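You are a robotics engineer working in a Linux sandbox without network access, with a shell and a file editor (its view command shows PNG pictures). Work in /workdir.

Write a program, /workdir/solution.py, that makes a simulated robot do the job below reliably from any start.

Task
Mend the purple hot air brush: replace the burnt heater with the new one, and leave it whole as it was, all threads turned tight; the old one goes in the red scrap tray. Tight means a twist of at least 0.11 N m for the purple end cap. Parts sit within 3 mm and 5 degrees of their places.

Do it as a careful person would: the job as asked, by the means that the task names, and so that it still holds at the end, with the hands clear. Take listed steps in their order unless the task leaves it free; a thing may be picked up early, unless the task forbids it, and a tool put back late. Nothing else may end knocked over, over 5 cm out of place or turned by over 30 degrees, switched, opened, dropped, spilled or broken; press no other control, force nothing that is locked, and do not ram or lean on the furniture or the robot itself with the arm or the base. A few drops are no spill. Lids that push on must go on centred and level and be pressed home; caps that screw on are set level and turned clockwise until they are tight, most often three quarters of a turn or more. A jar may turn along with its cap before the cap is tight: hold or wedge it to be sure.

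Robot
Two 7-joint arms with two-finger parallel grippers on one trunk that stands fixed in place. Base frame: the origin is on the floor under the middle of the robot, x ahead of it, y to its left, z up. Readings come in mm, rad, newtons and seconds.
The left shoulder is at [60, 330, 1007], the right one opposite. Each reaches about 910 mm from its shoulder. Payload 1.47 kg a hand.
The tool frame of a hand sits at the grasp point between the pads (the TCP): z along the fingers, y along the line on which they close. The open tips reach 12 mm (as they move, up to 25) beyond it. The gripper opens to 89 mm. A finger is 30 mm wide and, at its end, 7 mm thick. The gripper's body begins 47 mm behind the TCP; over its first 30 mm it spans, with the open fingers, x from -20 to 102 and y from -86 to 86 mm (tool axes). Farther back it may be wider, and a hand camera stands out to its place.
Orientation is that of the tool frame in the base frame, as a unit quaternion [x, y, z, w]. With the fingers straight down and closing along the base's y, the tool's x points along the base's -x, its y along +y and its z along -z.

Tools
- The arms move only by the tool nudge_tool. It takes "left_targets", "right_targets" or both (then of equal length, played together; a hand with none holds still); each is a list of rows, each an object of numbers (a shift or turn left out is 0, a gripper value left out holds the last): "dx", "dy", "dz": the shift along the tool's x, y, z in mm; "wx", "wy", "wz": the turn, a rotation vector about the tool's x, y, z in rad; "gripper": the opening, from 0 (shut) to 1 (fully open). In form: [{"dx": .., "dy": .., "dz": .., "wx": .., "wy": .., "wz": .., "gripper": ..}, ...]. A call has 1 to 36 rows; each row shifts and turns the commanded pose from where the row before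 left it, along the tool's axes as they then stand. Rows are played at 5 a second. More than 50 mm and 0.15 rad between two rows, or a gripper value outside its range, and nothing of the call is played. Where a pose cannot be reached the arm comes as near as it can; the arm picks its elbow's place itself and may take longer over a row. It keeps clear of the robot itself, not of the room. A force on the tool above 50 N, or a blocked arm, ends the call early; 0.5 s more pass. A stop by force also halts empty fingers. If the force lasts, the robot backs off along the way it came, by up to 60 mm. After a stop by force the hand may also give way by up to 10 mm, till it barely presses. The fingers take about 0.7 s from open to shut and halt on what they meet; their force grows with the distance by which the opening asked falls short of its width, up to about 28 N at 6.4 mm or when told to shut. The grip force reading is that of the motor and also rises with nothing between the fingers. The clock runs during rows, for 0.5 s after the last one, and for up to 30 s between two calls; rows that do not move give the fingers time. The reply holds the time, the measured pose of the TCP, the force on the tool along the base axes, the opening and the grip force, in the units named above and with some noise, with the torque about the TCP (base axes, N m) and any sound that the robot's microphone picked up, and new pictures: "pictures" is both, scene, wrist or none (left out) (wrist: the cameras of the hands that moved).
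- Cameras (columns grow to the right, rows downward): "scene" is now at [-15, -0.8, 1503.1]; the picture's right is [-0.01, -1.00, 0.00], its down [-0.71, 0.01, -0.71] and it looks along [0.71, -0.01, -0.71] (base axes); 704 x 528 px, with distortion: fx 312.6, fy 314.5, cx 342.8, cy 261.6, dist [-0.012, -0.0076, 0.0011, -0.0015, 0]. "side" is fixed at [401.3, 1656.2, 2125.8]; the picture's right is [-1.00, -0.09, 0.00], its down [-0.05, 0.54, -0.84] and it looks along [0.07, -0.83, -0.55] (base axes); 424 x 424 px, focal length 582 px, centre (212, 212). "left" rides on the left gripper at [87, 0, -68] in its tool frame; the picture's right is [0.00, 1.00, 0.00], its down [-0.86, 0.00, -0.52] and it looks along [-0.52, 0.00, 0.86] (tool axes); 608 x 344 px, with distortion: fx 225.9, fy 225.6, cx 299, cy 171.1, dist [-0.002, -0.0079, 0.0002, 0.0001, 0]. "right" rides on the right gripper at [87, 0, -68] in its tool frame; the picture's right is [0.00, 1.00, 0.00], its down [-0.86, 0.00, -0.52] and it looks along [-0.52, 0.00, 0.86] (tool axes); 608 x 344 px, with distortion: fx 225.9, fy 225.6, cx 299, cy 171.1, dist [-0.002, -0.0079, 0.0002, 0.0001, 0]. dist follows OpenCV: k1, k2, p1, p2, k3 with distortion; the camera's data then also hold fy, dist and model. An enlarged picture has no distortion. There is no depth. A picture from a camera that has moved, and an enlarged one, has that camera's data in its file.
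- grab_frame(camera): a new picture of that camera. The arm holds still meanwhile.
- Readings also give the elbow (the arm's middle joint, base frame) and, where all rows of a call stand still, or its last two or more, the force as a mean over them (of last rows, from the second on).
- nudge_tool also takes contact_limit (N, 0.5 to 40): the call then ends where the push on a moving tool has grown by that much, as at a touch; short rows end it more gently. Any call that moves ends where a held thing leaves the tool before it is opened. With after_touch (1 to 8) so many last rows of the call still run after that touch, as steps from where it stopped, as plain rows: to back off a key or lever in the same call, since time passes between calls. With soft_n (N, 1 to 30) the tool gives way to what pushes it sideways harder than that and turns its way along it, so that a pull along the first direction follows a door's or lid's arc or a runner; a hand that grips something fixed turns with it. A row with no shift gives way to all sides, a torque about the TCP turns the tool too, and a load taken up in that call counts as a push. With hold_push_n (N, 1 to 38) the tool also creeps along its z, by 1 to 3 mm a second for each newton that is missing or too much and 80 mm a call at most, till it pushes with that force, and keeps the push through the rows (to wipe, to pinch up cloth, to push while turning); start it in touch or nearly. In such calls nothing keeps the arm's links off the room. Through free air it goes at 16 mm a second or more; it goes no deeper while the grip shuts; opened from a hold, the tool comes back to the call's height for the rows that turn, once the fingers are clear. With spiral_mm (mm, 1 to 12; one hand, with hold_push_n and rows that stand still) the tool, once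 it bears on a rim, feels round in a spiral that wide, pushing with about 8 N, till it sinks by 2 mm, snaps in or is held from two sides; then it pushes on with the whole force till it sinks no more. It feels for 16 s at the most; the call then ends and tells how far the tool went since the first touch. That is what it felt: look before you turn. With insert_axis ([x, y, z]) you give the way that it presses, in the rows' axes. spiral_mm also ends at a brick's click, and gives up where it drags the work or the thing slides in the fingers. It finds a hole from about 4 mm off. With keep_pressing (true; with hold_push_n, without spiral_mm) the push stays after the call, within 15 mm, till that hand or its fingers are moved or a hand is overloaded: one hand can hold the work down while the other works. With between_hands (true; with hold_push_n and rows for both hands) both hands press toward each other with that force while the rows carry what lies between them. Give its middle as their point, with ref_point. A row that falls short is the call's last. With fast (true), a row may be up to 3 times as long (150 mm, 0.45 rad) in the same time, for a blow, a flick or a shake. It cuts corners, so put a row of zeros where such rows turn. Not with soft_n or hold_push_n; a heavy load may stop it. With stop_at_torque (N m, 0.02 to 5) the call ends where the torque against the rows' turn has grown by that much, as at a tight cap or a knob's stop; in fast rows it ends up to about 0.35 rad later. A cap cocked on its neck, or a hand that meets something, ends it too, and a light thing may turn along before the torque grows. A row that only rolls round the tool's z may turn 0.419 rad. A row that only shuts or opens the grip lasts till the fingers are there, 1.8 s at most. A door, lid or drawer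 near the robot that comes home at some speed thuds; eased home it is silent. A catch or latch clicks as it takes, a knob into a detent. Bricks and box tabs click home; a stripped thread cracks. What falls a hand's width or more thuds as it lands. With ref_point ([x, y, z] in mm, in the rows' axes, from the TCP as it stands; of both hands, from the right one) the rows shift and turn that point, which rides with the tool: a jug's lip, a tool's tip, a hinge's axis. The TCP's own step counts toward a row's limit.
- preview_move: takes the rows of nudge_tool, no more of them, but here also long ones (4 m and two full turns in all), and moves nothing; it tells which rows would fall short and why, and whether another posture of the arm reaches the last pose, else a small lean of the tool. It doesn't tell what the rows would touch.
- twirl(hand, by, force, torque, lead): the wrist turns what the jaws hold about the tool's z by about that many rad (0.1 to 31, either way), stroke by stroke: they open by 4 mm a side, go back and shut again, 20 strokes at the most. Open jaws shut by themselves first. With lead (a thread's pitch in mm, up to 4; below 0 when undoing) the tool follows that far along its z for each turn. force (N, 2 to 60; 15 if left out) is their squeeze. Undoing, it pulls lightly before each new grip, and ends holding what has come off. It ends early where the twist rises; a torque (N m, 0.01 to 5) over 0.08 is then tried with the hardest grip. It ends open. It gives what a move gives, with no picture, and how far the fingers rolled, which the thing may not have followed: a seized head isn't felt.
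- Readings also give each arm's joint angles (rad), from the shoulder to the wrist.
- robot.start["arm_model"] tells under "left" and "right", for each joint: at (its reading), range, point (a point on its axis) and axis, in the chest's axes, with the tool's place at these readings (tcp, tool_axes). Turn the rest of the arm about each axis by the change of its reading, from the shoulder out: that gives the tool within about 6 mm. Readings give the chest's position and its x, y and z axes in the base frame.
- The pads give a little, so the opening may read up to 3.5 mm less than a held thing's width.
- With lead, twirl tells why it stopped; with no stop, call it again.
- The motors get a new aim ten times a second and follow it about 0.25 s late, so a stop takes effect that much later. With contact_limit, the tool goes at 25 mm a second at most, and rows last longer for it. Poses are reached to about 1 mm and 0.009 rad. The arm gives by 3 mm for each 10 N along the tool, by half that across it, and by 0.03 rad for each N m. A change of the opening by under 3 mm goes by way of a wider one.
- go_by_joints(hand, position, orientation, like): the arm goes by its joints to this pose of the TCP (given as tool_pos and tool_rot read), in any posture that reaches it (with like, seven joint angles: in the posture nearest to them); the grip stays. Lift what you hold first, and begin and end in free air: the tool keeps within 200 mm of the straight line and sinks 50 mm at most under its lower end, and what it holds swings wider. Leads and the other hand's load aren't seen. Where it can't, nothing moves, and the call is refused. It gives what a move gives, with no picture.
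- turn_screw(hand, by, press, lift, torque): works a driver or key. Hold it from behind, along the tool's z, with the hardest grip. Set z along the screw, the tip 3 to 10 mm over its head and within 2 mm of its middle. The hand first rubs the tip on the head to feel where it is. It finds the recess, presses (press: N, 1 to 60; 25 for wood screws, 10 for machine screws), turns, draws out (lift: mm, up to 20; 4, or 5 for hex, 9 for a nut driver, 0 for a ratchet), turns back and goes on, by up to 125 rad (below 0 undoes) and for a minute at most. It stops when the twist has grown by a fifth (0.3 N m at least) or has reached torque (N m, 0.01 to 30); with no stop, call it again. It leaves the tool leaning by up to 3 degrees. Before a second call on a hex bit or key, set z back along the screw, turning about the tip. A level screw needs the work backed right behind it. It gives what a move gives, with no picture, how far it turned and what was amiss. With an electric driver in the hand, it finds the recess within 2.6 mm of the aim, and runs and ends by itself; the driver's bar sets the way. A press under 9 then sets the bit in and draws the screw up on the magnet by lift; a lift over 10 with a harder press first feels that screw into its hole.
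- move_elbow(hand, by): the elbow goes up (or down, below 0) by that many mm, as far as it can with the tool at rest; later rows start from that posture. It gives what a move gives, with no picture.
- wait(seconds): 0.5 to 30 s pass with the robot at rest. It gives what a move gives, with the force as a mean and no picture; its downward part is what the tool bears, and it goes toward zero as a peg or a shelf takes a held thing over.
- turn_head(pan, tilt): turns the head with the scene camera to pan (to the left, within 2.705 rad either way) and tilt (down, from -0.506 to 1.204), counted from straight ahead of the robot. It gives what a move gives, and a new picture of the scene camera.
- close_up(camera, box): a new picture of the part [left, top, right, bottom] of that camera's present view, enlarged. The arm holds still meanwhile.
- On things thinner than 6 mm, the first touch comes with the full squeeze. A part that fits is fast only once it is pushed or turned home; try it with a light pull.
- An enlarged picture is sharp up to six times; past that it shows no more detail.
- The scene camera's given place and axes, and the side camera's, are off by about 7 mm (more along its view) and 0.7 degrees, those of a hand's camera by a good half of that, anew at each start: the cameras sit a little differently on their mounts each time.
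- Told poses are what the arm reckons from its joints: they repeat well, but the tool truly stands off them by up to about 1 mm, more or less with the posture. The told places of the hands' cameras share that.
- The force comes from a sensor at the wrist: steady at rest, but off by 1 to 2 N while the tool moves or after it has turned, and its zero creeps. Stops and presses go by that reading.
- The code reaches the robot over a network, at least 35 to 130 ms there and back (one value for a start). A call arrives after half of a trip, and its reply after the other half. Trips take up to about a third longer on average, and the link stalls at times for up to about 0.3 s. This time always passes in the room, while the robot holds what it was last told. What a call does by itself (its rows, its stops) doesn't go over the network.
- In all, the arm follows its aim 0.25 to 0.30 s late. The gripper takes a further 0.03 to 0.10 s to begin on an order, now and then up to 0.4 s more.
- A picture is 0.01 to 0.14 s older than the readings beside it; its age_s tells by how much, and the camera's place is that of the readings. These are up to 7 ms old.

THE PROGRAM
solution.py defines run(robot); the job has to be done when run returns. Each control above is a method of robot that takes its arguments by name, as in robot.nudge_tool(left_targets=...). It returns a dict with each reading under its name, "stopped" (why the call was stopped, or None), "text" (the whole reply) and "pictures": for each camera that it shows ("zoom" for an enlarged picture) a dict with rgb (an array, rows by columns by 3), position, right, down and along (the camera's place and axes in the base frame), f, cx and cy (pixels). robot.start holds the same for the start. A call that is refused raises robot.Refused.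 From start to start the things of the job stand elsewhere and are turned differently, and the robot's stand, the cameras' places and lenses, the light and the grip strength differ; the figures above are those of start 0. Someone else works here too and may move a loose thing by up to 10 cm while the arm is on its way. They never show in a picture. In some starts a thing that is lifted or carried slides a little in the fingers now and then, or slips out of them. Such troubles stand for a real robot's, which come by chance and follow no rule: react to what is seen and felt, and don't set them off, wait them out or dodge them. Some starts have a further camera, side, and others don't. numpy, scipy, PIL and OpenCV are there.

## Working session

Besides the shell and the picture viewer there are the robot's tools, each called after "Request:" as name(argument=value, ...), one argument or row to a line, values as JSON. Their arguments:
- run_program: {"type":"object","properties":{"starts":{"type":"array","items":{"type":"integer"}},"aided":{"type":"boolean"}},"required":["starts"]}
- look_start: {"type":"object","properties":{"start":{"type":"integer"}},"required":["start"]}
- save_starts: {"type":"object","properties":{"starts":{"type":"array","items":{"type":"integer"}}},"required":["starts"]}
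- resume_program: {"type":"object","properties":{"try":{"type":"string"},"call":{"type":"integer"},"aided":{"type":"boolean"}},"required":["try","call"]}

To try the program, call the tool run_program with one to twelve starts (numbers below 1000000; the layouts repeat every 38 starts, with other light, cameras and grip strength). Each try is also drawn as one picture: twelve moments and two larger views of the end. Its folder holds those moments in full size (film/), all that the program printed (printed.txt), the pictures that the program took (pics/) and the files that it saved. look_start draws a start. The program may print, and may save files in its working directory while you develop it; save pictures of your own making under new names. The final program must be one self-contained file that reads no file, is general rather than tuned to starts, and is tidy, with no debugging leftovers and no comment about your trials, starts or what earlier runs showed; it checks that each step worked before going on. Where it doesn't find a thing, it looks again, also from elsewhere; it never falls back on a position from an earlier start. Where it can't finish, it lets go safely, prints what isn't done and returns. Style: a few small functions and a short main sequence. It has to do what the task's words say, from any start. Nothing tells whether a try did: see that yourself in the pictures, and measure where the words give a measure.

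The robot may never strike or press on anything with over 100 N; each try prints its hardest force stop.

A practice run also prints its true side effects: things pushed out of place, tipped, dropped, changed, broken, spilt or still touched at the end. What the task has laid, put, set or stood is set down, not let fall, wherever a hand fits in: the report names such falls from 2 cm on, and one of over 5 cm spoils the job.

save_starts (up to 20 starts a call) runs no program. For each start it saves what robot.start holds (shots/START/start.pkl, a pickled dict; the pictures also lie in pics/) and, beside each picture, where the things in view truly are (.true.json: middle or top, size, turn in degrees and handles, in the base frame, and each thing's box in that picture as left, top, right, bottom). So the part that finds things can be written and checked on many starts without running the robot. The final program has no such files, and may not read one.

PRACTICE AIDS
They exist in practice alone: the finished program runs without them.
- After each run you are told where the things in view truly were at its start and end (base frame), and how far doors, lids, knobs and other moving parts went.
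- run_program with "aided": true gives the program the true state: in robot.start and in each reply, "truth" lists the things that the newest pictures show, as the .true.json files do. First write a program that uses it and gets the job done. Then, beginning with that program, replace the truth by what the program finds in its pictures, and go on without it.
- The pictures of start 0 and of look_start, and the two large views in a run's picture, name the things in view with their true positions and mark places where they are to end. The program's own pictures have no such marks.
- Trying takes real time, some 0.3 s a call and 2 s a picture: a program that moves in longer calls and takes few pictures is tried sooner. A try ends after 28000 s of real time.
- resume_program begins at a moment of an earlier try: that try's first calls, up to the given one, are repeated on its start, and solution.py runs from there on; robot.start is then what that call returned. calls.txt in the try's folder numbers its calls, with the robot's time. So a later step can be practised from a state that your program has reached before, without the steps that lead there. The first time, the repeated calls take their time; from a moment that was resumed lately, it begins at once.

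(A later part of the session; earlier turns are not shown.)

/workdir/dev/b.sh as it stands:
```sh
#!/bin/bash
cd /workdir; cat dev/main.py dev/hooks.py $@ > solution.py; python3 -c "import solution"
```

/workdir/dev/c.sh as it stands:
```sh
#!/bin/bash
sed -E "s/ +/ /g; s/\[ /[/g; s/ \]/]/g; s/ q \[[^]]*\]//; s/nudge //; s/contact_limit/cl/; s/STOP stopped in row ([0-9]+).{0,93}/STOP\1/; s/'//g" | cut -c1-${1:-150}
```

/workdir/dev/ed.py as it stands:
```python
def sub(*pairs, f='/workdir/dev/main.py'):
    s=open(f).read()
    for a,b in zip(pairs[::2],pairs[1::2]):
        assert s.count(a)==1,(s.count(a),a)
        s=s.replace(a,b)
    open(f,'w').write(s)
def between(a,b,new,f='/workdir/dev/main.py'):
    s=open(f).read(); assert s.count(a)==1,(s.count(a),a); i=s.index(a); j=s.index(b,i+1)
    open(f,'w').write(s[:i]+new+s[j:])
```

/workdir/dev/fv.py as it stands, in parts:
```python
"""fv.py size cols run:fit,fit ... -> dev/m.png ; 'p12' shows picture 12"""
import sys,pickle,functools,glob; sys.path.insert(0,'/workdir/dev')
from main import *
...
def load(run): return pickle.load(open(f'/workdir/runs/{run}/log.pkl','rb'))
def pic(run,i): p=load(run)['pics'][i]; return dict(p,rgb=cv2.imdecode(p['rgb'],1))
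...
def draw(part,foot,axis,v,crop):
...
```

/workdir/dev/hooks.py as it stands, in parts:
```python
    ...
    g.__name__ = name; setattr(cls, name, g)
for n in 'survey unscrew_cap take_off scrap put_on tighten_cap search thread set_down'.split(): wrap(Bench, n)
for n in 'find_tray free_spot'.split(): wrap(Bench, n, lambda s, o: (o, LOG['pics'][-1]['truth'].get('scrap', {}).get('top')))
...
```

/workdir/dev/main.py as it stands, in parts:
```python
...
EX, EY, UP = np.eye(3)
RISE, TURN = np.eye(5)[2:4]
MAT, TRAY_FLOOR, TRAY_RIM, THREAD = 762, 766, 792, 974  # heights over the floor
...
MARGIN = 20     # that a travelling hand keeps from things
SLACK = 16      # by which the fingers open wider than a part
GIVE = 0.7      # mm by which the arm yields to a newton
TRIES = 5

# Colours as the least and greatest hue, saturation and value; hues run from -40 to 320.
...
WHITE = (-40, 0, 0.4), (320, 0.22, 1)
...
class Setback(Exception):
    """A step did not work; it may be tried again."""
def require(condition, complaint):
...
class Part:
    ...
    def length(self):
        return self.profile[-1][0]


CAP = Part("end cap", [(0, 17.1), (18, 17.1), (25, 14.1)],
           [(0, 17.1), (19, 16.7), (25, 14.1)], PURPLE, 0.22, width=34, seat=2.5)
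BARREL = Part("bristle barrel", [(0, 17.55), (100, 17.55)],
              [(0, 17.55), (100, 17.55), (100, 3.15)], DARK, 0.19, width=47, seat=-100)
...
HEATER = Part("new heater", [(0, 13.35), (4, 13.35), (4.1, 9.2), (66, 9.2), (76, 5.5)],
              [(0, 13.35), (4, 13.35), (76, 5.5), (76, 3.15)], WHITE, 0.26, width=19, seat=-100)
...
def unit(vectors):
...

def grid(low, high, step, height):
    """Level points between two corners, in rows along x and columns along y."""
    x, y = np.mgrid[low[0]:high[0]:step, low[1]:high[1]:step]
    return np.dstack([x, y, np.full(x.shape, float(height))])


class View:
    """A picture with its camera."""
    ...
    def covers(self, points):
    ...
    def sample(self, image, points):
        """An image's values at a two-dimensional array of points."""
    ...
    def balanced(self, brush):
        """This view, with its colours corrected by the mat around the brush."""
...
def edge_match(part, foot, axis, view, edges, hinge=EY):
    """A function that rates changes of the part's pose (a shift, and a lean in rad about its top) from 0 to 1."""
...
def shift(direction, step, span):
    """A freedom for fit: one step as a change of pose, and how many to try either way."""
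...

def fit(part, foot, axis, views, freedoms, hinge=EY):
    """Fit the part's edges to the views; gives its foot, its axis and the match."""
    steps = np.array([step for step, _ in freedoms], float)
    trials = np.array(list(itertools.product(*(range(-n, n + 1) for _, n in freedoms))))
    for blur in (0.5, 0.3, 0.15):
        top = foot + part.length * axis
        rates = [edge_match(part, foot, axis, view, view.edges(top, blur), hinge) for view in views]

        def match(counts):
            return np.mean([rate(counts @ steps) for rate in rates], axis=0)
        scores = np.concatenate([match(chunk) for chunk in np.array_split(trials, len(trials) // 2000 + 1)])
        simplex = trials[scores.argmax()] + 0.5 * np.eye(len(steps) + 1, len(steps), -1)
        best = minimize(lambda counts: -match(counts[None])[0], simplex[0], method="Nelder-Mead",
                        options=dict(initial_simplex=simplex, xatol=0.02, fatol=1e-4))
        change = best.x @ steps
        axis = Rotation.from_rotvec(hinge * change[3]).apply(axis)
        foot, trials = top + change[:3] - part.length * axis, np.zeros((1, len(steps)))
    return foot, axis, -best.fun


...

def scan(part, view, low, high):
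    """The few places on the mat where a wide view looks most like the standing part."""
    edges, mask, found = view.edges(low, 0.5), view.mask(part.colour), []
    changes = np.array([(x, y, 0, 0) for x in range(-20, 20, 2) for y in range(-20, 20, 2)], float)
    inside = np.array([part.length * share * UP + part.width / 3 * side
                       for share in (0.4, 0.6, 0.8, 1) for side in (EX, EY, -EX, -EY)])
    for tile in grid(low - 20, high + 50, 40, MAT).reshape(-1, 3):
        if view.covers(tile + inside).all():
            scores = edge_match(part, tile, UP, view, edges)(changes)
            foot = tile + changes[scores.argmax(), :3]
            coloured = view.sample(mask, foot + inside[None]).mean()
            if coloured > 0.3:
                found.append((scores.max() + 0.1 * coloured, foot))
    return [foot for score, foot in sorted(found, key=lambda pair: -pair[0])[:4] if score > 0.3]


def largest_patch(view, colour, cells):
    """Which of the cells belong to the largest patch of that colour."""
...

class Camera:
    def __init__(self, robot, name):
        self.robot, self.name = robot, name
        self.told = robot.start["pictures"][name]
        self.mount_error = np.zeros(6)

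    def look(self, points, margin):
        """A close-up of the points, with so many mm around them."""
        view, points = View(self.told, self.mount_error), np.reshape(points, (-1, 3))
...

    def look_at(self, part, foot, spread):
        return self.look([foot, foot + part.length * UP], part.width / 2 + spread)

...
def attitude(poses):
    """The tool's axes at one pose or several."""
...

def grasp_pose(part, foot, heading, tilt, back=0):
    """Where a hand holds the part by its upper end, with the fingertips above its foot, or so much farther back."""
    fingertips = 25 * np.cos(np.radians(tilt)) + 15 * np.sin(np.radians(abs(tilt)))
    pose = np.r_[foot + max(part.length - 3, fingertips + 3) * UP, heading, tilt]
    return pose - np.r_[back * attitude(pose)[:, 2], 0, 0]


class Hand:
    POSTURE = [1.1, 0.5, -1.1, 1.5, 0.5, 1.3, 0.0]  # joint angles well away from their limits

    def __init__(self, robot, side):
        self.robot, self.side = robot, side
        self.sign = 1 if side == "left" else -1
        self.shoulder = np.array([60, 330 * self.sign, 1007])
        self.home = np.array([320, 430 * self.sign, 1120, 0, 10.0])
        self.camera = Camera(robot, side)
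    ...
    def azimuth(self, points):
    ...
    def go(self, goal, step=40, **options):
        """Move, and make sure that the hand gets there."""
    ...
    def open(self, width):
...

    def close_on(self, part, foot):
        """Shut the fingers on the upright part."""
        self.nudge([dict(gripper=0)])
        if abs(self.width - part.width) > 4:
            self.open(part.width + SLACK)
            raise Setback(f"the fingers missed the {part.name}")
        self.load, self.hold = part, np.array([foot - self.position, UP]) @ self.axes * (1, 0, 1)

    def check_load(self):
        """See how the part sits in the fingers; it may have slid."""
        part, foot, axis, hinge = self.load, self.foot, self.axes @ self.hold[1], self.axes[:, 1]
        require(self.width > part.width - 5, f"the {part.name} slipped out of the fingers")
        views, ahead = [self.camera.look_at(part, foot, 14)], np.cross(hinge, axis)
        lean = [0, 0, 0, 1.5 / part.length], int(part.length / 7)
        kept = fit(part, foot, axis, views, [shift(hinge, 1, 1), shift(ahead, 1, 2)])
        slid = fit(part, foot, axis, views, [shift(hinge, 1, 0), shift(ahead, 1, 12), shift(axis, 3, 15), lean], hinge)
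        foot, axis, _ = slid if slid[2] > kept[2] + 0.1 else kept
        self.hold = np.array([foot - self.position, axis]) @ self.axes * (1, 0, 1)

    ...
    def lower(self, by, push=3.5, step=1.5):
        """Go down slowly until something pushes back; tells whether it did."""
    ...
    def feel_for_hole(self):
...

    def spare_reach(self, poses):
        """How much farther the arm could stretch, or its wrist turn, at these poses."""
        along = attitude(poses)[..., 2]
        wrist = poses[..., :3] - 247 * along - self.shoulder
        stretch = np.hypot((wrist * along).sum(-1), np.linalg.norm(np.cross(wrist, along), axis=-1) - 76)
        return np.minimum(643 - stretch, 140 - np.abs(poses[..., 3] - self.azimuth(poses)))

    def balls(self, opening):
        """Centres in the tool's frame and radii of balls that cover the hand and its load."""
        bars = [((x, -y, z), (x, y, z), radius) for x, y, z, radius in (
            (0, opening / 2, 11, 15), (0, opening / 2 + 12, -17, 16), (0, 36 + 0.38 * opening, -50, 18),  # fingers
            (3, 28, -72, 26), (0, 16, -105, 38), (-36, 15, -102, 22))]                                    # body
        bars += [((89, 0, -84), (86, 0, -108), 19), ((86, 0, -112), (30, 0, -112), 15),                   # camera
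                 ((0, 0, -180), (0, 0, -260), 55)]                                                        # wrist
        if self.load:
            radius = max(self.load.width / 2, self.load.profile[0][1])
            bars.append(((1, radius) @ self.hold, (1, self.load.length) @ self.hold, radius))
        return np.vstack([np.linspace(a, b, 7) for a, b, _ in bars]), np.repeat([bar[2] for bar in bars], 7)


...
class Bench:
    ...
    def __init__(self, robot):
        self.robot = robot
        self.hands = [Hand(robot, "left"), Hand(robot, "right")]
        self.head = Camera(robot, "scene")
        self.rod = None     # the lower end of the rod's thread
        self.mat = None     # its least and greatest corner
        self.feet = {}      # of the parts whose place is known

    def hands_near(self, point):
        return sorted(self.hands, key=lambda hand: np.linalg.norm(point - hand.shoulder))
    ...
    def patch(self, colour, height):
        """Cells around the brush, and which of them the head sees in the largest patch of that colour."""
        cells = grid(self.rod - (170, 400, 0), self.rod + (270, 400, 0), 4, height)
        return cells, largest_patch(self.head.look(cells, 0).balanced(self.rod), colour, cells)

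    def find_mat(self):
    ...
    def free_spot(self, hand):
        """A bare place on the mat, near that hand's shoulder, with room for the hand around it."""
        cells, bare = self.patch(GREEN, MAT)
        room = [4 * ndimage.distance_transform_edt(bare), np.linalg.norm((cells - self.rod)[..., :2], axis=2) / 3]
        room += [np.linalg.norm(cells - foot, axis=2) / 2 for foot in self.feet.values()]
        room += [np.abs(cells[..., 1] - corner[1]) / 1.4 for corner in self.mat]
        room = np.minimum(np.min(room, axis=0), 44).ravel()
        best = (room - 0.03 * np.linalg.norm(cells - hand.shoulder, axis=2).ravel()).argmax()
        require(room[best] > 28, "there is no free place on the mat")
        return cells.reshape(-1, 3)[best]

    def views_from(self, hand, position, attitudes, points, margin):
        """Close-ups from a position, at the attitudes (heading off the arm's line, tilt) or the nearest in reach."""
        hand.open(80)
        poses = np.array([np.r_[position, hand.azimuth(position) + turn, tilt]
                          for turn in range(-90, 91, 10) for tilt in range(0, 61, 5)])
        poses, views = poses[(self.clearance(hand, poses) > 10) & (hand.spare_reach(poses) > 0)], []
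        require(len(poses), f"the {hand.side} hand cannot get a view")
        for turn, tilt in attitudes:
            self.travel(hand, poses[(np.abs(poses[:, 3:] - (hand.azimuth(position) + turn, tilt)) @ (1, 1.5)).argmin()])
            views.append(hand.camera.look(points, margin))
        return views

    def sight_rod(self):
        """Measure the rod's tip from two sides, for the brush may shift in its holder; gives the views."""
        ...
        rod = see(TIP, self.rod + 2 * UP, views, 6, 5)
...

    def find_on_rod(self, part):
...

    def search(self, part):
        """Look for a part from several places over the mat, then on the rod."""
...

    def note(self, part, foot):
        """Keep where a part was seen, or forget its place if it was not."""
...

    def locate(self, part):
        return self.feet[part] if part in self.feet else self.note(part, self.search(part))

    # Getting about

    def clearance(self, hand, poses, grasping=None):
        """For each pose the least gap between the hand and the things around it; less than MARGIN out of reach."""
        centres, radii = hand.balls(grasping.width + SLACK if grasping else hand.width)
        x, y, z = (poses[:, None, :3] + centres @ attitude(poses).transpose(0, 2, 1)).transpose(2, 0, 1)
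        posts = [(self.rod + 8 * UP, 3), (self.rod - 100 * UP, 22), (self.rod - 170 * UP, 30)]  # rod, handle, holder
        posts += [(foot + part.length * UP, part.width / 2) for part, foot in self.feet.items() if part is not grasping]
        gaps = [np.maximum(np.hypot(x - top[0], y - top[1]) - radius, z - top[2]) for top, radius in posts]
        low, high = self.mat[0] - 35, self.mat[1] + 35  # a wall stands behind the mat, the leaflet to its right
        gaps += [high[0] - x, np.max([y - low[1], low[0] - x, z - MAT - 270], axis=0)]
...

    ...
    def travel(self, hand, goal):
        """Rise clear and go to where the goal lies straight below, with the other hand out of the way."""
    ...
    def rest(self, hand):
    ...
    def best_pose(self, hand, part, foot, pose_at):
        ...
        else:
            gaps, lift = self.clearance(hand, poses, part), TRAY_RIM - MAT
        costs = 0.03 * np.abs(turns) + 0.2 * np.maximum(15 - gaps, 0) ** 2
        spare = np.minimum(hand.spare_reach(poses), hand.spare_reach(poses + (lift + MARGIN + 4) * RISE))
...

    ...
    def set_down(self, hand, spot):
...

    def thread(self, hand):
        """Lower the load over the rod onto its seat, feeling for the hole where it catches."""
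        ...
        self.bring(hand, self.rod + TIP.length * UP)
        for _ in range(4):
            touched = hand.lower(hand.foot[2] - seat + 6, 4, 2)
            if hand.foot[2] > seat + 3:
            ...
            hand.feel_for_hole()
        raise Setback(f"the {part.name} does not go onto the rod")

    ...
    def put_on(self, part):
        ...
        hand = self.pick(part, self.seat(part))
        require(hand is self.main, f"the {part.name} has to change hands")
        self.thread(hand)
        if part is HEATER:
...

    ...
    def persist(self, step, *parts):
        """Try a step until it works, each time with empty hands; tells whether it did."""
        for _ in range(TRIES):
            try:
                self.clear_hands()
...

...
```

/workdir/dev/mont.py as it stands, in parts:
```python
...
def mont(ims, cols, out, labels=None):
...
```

```bash
cd /workdir; cat > dev/fk.py <<'EOF'
import pickle,re,glob,numpy as np
from scipy.spatial.transform import Rotation
AM=pickle.load(open('/workdir/shots/0/start.pkl','rb'))['arm_model']
def fk(side,q):
    m=AM[side]; R=np.eye(3); t=np.zeros(3); P=[]
    for a,p,d in zip(np.array(m['axis']),np.array(m['point']),np.subtract(q,m['at'])):
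        P.append(R@p+t); r=Rotation.from_rotvec(a*d).as_matrix(); t=t+R@(p-r@p); R=R@r
    P.append(R@m['tcp']+t); return np.array(P)+(0,0,1007)
def moves(pat):
    for f in glob.glob(f'/workdir/runs/{pat}/printed.txt'):
        for l in open(f):
            m=re.match(r'  m\[([\d.]+)\] (\w) .*?\[([-\d. ]+)\] F .* q \[([^]]*)\]',l)
            if m: yield {'l':'left','r':'right'}[m[2]],np.array(m[3].split(),float),np.array(m[4].split(),float),l
EOF
python3 - <<'EOF'
import sys; sys.path.insert(0,'/workdir/dev')
from ed import *
between('    def spare_reach(self','    def balls','''    def forearm(self, poses):
        """Where the wrist and the raised elbow are at these poses."""
        along, elbow = attitude(poses)[..., 2], np.zeros(3)
        flange = poses[..., :3] - 247 * along - self.shoulder
        for _ in range(2):
            wrist = flange + 76 * square_to(along, elbow - flange)
            stretch = np.linalg.norm(wrist, axis=-1, keepdims=True)
            cos = np.clip((stretch ** 2 + 298 ** 2 - 351 ** 2) / (2 * 298 * stretch), -1, 1)
            elbow = 298 * (cos * unit(wrist) + np.sqrt(1 - cos ** 2) * square_to(wrist, UP))
        return wrist + self.shoulder, elbow + self.shoulder

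    def spare_reach(self, poses):
        """How much farther the arm could stretch, or its wrist turn or straighten, at these poses."""
        wrist, elbow = self.forearm(poses)
        bend = np.degrees(np.arccos((unit(wrist - elbow) * attitude(poses)[..., 2]).sum(-1)))
        return np.min([643 - np.linalg.norm(wrist - self.shoulder, axis=-1),
                       140 - np.abs(poses[..., 3] - self.azimuth(poses)), bend - 10], axis=0)

''')
sub('''def grid(low''','''def square_to(axes, vectors):
    """The directions at right angles to the axes that come nearest to the vectors."""
    return unit(np.cross(axes, np.cross(vectors, axes)))


def grid(low''')
EOF
cat > /tmp/t.py <<'EOF'
import sys; sys.path.insert(0,'/workdir/dev')
from fv import *
from fk import *
class R: start=pickle.load(open('/workdir/shots/0/start.pkl','rb'))
H={s:Hand(R,s) for s in('left','right')}; E=[]
for side,p,q,l in moves('021_*'):
    P=fk(side,q); w,e=H[side].forearm(p); E.append(np.r_[P[4]-(P[7]-p[:3])-w,P[3]-e,q[5],q[4],q[2],np.arccos(unit(w-e)@attitude(p)[:,2])-q[5]])
    if 'leant' in l: 
        d=np.array([670,90,988.])-w; u=unit(e-w); print(p,w,e,P[3],np.linalg.norm(np.cross(d,u)),d@u)
print(np.percentile(E,[0,5,50,95,100],axis=0))
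EOF
python3 /tmp/t.py; ls runs/021_start51/film
```

```text
[777.9 -32.2 815.9 -21.6  21.8] [ 630.55   35.29 1017.19] [ 320.83  195.27 1058.19] [ 316.38  189.98 1064.27] 72.2846473538166 -13.285849078522084
[777.9 -34.6 814.4 -21.6  22. ] [ 630.02   33.39 1015.13] [ 320.76  194.31 1055.94] [ 316.38  189.98 1064.27] 73.38252517705355 -12.423954105480322
[778.7 -32.2 836.9 -21.5  21.9] [ 630.9    35.16 1037.91] [ 319.9   195.78 1063.94] [ 316.38  189.98 1064.27] 82.76965712401343 -13.249541630314653
[[ -28.3   -44.86  -22.97 -119.73 -167.67  -97.82    0.     -0.9    -1.     -0.1 ]
 [ -15.82  -20.46   -9.12  -18.55  -57.28  -14.38    0.5    -0.4    -0.5     0.15]
 [   3.11   -0.41    0.77   -4.23   -2.69   -1.63    1.3     0.     -0.1     0.2 ]
 [  18.45   19.09    9.98   21.75   65.16    4.48    1.6     0.35    0.5     0.26]
 [  32.79   80.27   19.27   59.94  304.13   12.46    1.8     0.8     1.4     0.36]]
00_0s.png
01_36s.png
02_73s.png
03_99s.png
04_141s.png
05_202s.png
06_283s.png
07_398s.png
08_553s.png
09_647s.png
10_756s.png
11_849s.png
```

```bash
cd /workdir; python3 -c "
import sys; sys.path.insert(0,'dev')
import cv2
from mont import mont
ims=[cv2.imread(f) for f in ('runs/021_start51/film/08_553s.png','runs/021_start51/film/07_398s.png','runs/021_start51/film/06_283s.png')]
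print(ims[0].shape); mont([i[:400,:600] for i in ims],3,'dev/m.png')"; grep -l "leant" runs/0{17,19,20,21}*/printed.txt; grep -h -oE "\['[^h].*" runs/02*/printed.txt | sed -E 's/[-0-9.]+/N/g' | cut -c1-150 | sort | uniq -c | sort -rn | grep -v "^ *[0-9]* \['[a-z]* [a-z]*'\]"
```

```text
(400, 640, 3)
runs/021_start51/printed.txt
     40 ['the left tool went since the first touch: [N, N, N]']
      2 ['the left forearm leant on something, up to N N', 'hardest press of base, trunk or arm so far: N N', 'stops so far: N']
      1 ['the left forearm leant on something, up to N N']
```

View /workdir/dev/m.png

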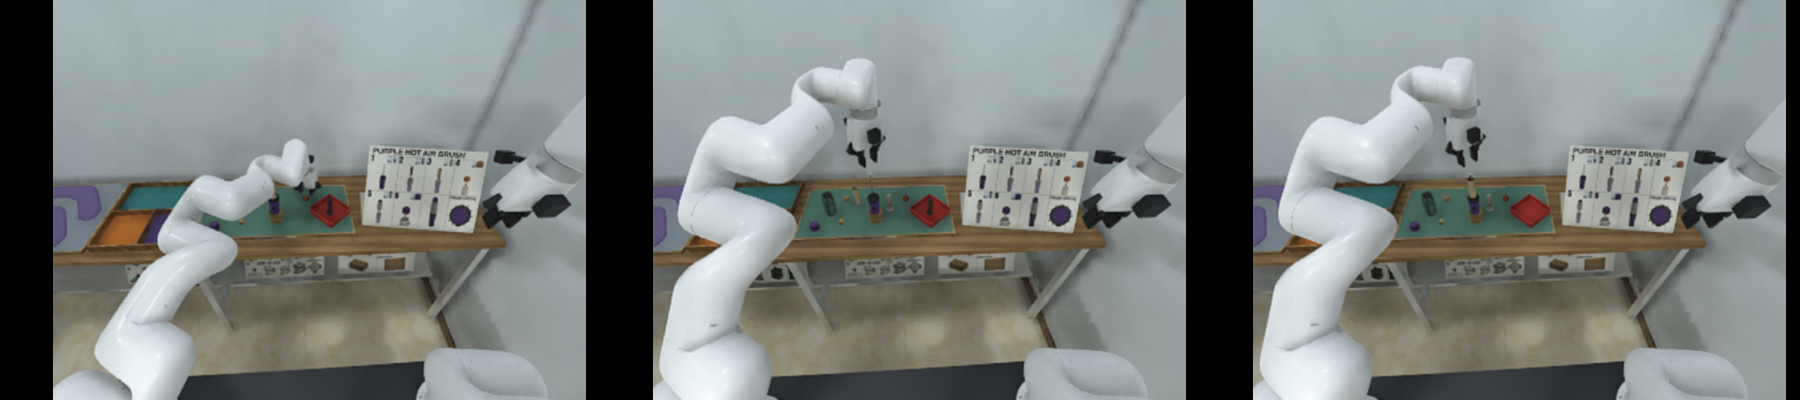

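```bash
cd /workdir; python3 - <<'EOF'
import re,glob,collections,json
D=collections.defaultdict(list)
for f in sorted(glob.glob('runs/021_*/printed.txt')):
    cur=None
    for l in open(f):
        if ' search [' in l: cur=[]; D[l.split("'")[1]].append(cur)
        elif l.startswith(('S[',' r ')): cur=None
        elif cur is not None and l.startswith(' f'): cur.append(re.search(r' s 0\.([0-9]+)',l)[1])
        elif cur is not None and re.search(r'nudge n\d+ ',l) and not ' n1 ' in l: cur.append('>')
for k,v in D.items(): print(k,' | '.join(' '.join(x) for x in v))
for t in json.load(open('shots/10/pics/000_scene.true.json'))['things']: print(t)
for k in range(20):
  for f in glob.glob(f'shots/{k}/pics/*.true.json'):
    for t in json.load(open(f))['things']:
        if 'leaflet' in t['name'] or 'board' in t['name']: D[t['name']]=t
print(D.get('brush leaflet'),D.get('brush repair board'))
EOF
grep -h "end cap .* k2 .*s 0.46" runs/021_*/printed.txt | dev/c.sh | awk 'length>112' | head -3
```

```text
new heater > 64 > | > 63 > | > 63 > | > 64 > | > > 64 63 12 > | > 66 > | > 54 53 > | > 57 > |  |  |  |  |  | > > 65 65 > | > 62 > | > 63 62 >
mica sleeve > 66 18 33 19 | > 70 71 32 33 | > 61 28 16 29 | > 62 62 29 13 | > 61 18 30 28 | > 67 67 21 31 | > 55 31 30 16 | > 65 65 65 65 | > 64 31 33 15 | > 62 18 29 61 | > 62 62 28 19
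air diffuser > 58 60 59 59 | > > 61 | > 62 63 63 63 | > 46 13 | > 55 55 | > 59 | > 56 13 | > 55 55 22 | > 61 61 61 | > 55 | > 60 60
bristle barrel > 45 | > 42 | > 42 | > 40 | > 43 44 | > 49 50 | > 31 32 | > 45 21 | > 49 | > 42 41 | > 40
end cap > 48 47 19 19 | > 49 49 49 49 | > 45 45 44 44 | > 45 44 44 | > 47 19 | > 48 | > 44 20 | > 46 46 | > 48 49 48 | > 46 45 | > 42 42 17
{'name': 'bristle barrel', 'centre': [520.0, 90.0, 924.0], 'size': [47.0, 47.0, 100.0], 'yaw': -90.0, 'tilt': 0, 'foot_top_z': [874.0, 974.0], 'box': [302, 207, 324, 242]}
{'name': 'new heater', 'centre': [363.0, -8.0, 759.0], 'size': [27.0, 26.0, 76.0], 'yaw': -73.0, 'tilt': 96, 'foot_top_z': [739.0, 780.0], 'box': [347, 298, 358, 330]}
{'name': 'purple end cap', 'centre': [520.0, 90.0, 987.0], 'size': [34.0, 34.0, 25.0], 'yaw': -90.0, 'tilt': 0, 'foot_top_z': [974.0, 999.0], 'box': [303, 194, 320, 212]}
{'name': 'scrap', 'top': [625.0, -130.0, 766.0], 'size': [114.0, 114.0], 'yaw': -90.0}
{'name': 'purple brush handle', 'centre': [519.0, 90.0, 872.0], 'size': [43.0, 45.0, 220.0], 'yaw': -90.0, 'tilt': 0, 'foot_top_z': [762.0, 982.0], 'box': [306, 234, 324, 259]}
None None
```

```bash
cd /workdir; cp dev/main.py dev/main_v2.py; cat > /tmp/e.py <<'EOF'
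import sys; sys.path.insert(0,'/workdir/dev')
from ed import *
between('def scan(part','class Camera','''def lying_axis(part, yaw):
    taper = (part.profile[-2][1] - part.profile[0][1]) / part.length
    return unit(np.array([np.cos(np.radians(yaw)), np.sin(np.radians(yaw)), taper]))


def fit_loose(part, foot, axis, views):
    """Fit the part as it stands, or as it lies either way round."""
    if axis[2] > 0.9:
        return fit(part, foot, axis, views, [shift(EX, 1, 6), shift(EY, 1, 6)])
    freedoms = [shift(axis, 2, 14), shift(np.cross(UP, axis), 1.5, 14), shift(UP, 3, 15), lean(part, 2, 10)]
    flipped = foot + part.length * axis * (1, 1, 0), axis * (-1, -1, 1)
    return max((fit(part, *guess, views, freedoms, UP) for guess in ((foot, axis), flipped)), key=lambda found: found[2])


def scan(part, axes, view, low, high):
    """Feet and axes between two corners for which a wide view looks like the part, the likeliest first."""
    edges, mask, found = view.edges(low, 0.5), view.mask(part.colour), []
    changes = np.array([(x, y, 0, 0) for x in range(-20, 20, 2) for y in range(-20, 20, 2)], float)
    for axis in axes:
        inside = np.array([part.length * share * axis + part.width / 3 * side
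                           for share in (0.4, 0.6, 0.8, 1) for side in (EX, EY, -EX, -EY)])
        for tile in grid(low, high + 20, 40, MAT + (1 - axis[2]) * part.width / 2).reshape(-1, 3):
            coloured = view.sample(mask, tile + inside + changes[:, None, :3]).mean(1)
            if coloured.max() > 0.3 and view.covers(tile + inside).all():
                scores = (coloured > 0.3) * (edge_match(part, tile, axis, view, edges)(changes) + 0.1 * coloured)
                found.append((tile + changes[scores.argmax(), :3], axis, scores.max()))
    return [(foot, axis) for foot, axis, score in sorted(found, key=lambda guess: -guess[2]) if score > 0.3]


''')
sub('''def fit(part''','''def lean(part, step, span):
    """A freedom for fit that swings the part's foot."""
    return [0, 0, 0, step / part.length], int(span / step)


def fit(part''',
'''        lean = [0, 0, 0, 1.5 / part.length], int(part.length / 7)
''','',
'''shift(axis, 3, 15), lean], hinge)''','''shift(axis, 3, 15),
                                             lean(part, 1.5, part.length / 5)], hinge)''',
'''def grasp_pose(part''','''def fingertips(tilt):
    """How far the tilted fingers reach below the tool's point."""
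    return 25 * np.cos(np.radians(tilt)) + 15 * np.sin(np.radians(abs(tilt)))


def grasp_pose(part''',
'''    fingertips = 25 * np.cos(np.radians(tilt)) + 15 * np.sin(np.radians(abs(tilt)))
''','','fingertips + 3','fingertips(tilt) + 3',
'''class Hand:''','''def righting_poses(part, foot, axis):
    """Where a hand holds the lying part so that a quarter turn of its tilt stands the part up."""
    yaw, table = np.degrees(np.arctan2(axis[1], axis[0])), foot[2] - part.radius
    for turn, tilt, upright in ((0, -30, 60), (0, -20, 70), (180, 55, -35), (180, 62, -28)):
        point = foot + max(part.length - 24, fingertips(upright) + 3) * axis
        for turns in (-360, 0, 360):
            yield np.r_[point[:2], table + fingertips(tilt) + 2, yaw + turn + turns, tilt]


class Hand:''',
'''        return self.profile[-1][0]
''','''        return self.profile[-1][0]

    @property
    def radius(self):
        return max(self.width / 2, self.profile[0][1])
''',
'''    def close_on(self, part, foot):
        """Shut the fingers on the upright part."""
''','''    def close_on(self, part, foot, axis=UP):
''','np.array([foot - self.position, UP]) @','np.array([foot - self.position, axis]) @',
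'bend - 10]','bend - 15]',
'''    def balls(self, opening):
        """Centres in the tool's frame and radii of balls that cover the hand and its load."""''',
'''    def balls(self, poses, opening):
        """For each pose the centres of balls that cover the forearm, the hand and its load; and their radii."""''',
'''            radius = max(self.load.width / 2, self.load.profile[0][1])
''','''            radius = self.load.radius
''',
'''        return np.vstack([np.linspace(a, b, 7) for a, b, _ in bars]), np.repeat([bar[2] for bar in bars], 7)
''','''        bars = [(*(poses[:, :3] + attitude(poses) @ end for end in ends), radius) for *ends, radius in bars]
        bars.append((*self.forearm(poses), 80))
        return np.hstack([np.linspace(a, b, 7, axis=1) for a, b, _ in bars]), np.repeat([bar[2] for bar in bars], 7)
''',
'''        centres, radii = hand.balls(grasping.width + SLACK if grasping else hand.width)
        x, y, z = (poses[:, None, :3] + centres @ attitude(poses).transpose(0, 2, 1)).transpose(2, 0, 1)
''','''        centres, radii = hand.balls(poses, grasping.width + SLACK if grasping else hand.width)
        x, y, z = centres.transpose(2, 0, 1)
''',
'''        gaps = [np.maximum(np.hypot(x - top[0], y - top[1]) - radius, z - top[2]) for top, radius in posts]
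''','''        aside, over = np.stack([(np.hypot(x - top[0], y - top[1]) - radius, z - top[2]) for top, radius in posts], 1)
        gaps = list(np.where((aside > 0) & (over > 0), np.hypot(aside, over), np.maximum(aside, over)))
''',
'''        bars = [(*(poses[:, :3] + attitude(poses) @ end for end in ends), radius) for *ends, radius in bars]
''','''        axes = attitude(poses)
        bars = [(*(poses[:, :3] + axes @ end for end in ends), radius) for *ends, radius in bars]
''',
'''and which of them the head sees in the largest patch of that colour."""''','''and which of them the head sees in large patches of that colour."""''',
'''        return cells, largest_patch(self.head.look(cells, 0).balanced(self.rod), colour, cells)
''','''        view = self.head.look(cells, 0).balanced(self.rod)
        labels, _ = ndimage.label(ndimage.binary_opening(view.sample(view.mask(colour), cells) > 0.5))
        sizes = np.bincount(labels[np.abs(cells[..., 1] - self.rod[1]) < 270], minlength=labels.max() + 1)
        return cells, (labels > 0) & (sizes[labels] > 200)
''',
'''        room += [np.abs(cells[..., 1] - corner[1]) / 1.4 for corner in self.mat]
''','''        room += [np.abs(cells[..., 1] - corner[1]) / 1.4 for corner in self.mat]
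        room.append(np.where(hand.sign * (cells[..., 1] - self.rod[1]) > 0, 44, 33))
''','''        room = np.minimum(np.min(room, axis=0), 44).ravel()''','''        room = np.min(room, axis=0).ravel()''',
"""near that hand's shoulder, with room""","""best on that hand's side, with room""",
'''        require(hand is self.main, f"the {part.name} has to change hands")
''','',
'''        costs = 0.03 * np.abs(turns) + ''','''        costs = 0.03 * np.abs(turns - self.turn) + ''',
'''        self.feet = {}      # of the parts whose place is known
''','''        self.feet = {}      # of the parts whose place is known
        self.turn = 0       # the hands' preferred heading, off the arm's line
''',
'''        for _ in range(TRIES):
''','''        for self.turn in (0, 0, 60, -60, 90, -90):
''','TRIES = 5\n','',
'each time with empty hands; tells','each time with empty hands and from other sides; tells',
)
between('        for _ in range(4):\n            touched','        raise Setback(f"the {part.name} does not go','''        for attempt in range(5):
            if attempt > 1:
                hand.feel_for_hole()
            touched = hand.lower(hand.foot[2] - seat + (9 if attempt else 6), 8 if attempt else 4, 2)
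            if hand.foot[2] > seat + 3:
                hand.check_load()
            if hand.foot[2] < seat + 3:
                return require(touched, f"the {part.name} did not meet its seat")
''')
between('''        poses, views = poses[(self''','    def sight_rod','''        cramped, views = 10 * np.maximum(MARGIN - self.clearance(hand, poses), 0), []
        for turn, tilt in attitudes:
            costs = cramped + np.abs(poses[:, 3:] - (hand.azimuth(position) + turn, tilt)) @ (1, 1.5)
            self.travel(hand, poses[costs.argmin()])
            views.append(hand.camera.look(points, margin))
        return views

''')
between('    def search(self','    def note(self','''    def search(self, part, axes):
        """Look for a part from several places over the mat; gives its foot and axis, or None."""
        hand, region = self.main, self.mat + ((-110, -20, 0), (20, 20, 0))
        for offset in ((-120, -120), (-120, 150), (-180, 0)):
            position = self.rod + (*offset, 80)
            view, = self.views_from(hand, position, [(-hand.azimuth(position), 35)], region, 80)
            guesses = [(foot, axis) for foot, axis in scan(part, axes, view.balanced(self.rod), *region)
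                       if all(np.linalg.norm((foot - other)[:2]) > 20 for other in (self.rod, *self.feet.values()))]
            fits = [fit_loose(part, foot, axis, [hand.camera.look_at(part, foot, 14, axis)]) for foot, axis in guesses[:4]]
            *found, match = max(fits, key=lambda found: found[2], default=[0])
            if match > 1.45 * part.match:
                return found
        return None

''')
between('    def locate(self','    # Getting about','''    def locate(self, part):
        """Where the part stands; if that is not known, it is sought, and stood up if it lies."""
        if part in self.feet:
            return self.feet[part]
        standing = self.search(part, [UP])
        foot = standing[0] if standing else self.find_on_rod(part)
        if foot is None:
            lying = self.search(part, [lying_axis(part, yaw) for yaw in range(0, 360, 8)])
            require(lying, f"the {part.name} is nowhere in sight")
            foot = self.stand_up(part, *lying)
        return self.note(part, foot)

''')
sub('''    def look_at(self, part, foot, spread):
        return self.look([foot, foot + part.length * UP]''','''    def look_at(self, part, foot, spread, axis=UP):
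        return self.look([foot, foot + part.length * axis]''',
'self.camera.look_at(part, foot, 14)]','self.camera.look_at(part, foot, 14, axis)]',
'''    def thread(self''','''    def stand_up(self, part, foot, axis):
        self.rest(self.main)
        spots = {hand: self.free_spot(hand) for hand in self.hands}
        ends = np.array([foot, foot + part.length * axis])
        views = self.views_from(self.hands_near(foot)[0], ends.mean(0) + 110 * UP, [(-60, 10), (60, 10)], ends, 45)
        foot, axis, match = fit_loose(part, foot, axis, views)
        require(match > part.match, f"the {part.name} does not lie where it seemed to")
        gap, hand, pose = max(((self.clearance(hand, pose[None], part)[0], hand, pose) for hand in self.hands_near(foot)
                               for pose in righting_poses(part, foot, axis)), key=lambda option: min(option[0], 2 * MARGIN))
        require(gap > 5, f"no hand can get at the lying {part.name}")
        hand.open(part.width + SLACK)
        self.travel(hand, pose)
        hand.go(pose + 6 * RISE, 4, contact_limit=6)
        hand.lower(12)
        hand.go(hand.pose + 2.5 * RISE)
        hand.close_on(part, foot, axis)
        return self.set_down(hand, spots[hand])

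    def thread(self''')
sub("search thread","search stand_up thread",f='/workdir/dev/hooks.py')
EOF
python3 /tmp/e.py && dev/b.sh; cat > /tmp/t.py <<'EOF'
import sys,time; sys.path.insert(0,'/workdir/dev')
from fv import *
run='019_start48'; L=load(run); rod=np.r_[520,90,974.]; mat=np.array([rod+[-85,-295,-212],rod+[185,295,-212]]); region=mat+((-110,-20,0),(20,20,0)); ims=[]
for i in [i for i,p in enumerate(L['pics']) if p['cam']=='left' and p['f']<330][:3]:
    v=View(pic(run,i),np.r_[1.6,.2,6.3,0,0,0]).balanced(rod); t=time.time()
    g=scan(HEATER,[lying_axis(HEATER,y) for y in range(0,360,8)],v,*region); print(i,time.time()-t,len(g),[np.r_[a,b] for a,b in g[:4]])
    ims.append(v.rgb[:,:,::-1])
    if g: t=time.time(); f=fit_loose(HEATER,*g[0],[v]); print(f,time.time()-t); ims.append(draw(HEATER,*f[:2],v,344))
    else: ims.append((v.mask(WHITE)*255).astype(np.uint8))
mont(ims,4,'/workdir/dev/m.png')
EOF
python3 /tmp/t.py
```

```text
12 8.188480854034424 145 [array([323.  ,  -7.  , 772.02,   1.  ,   0.  ,  -0.05]), array([325.  , -19.  , 772.02,   0.99,   0.14,  -0.05]), array([323.  ,  -5.  , 772.02,   1.  ,   0.  ,  -0.05]), array([325.  ,  -1.  , 772.02,   0.99,  -0.14,  -0.05])]
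(array([399.16,  -7.03, 757.04]), array([-1.  , -0.01, -0.05]), np.float64(0.5547131686594752)) 0.8164539337158203
15 6.348832368850708 66 [array([401.  ,  -3.  , 772.02,  -1.  ,   0.07,  -0.05]), array([325.  ,  -3.  , 772.02,   1.  ,   0.  ,  -0.05]), array([325.  ,  -7.  , 772.02,   1.  ,   0.  ,  -0.05]), array([437.  ,   7.  , 772.02,  -1.  ,  -0.07,  -0.05])]
(array([400.5 , -11.77, 756.23]), array([-1.  ,  0.06, -0.05]), np.float64(0.5538290832880202)) 0.6680669784545898
16 7.7471582889556885 80 [array([399.  ,  -7.  , 772.02,  -1.  ,   0.07,  -0.05]), array([401.  ,  -7.  , 772.02,  -1.  ,  -0.07,  -0.05]), array([401.  ,  -5.  , 772.02,  -1.  ,   0.07,  -0.05]), array([401.  ,  -5.  , 772.02,  -1.  ,  -0.07,  -0.05])]
(array([401.  ,  -8.1 , 757.31]), array([-1.  , -0.02, -0.05]), np.float64(0.48834942353219246)) 0.614405632019043
```

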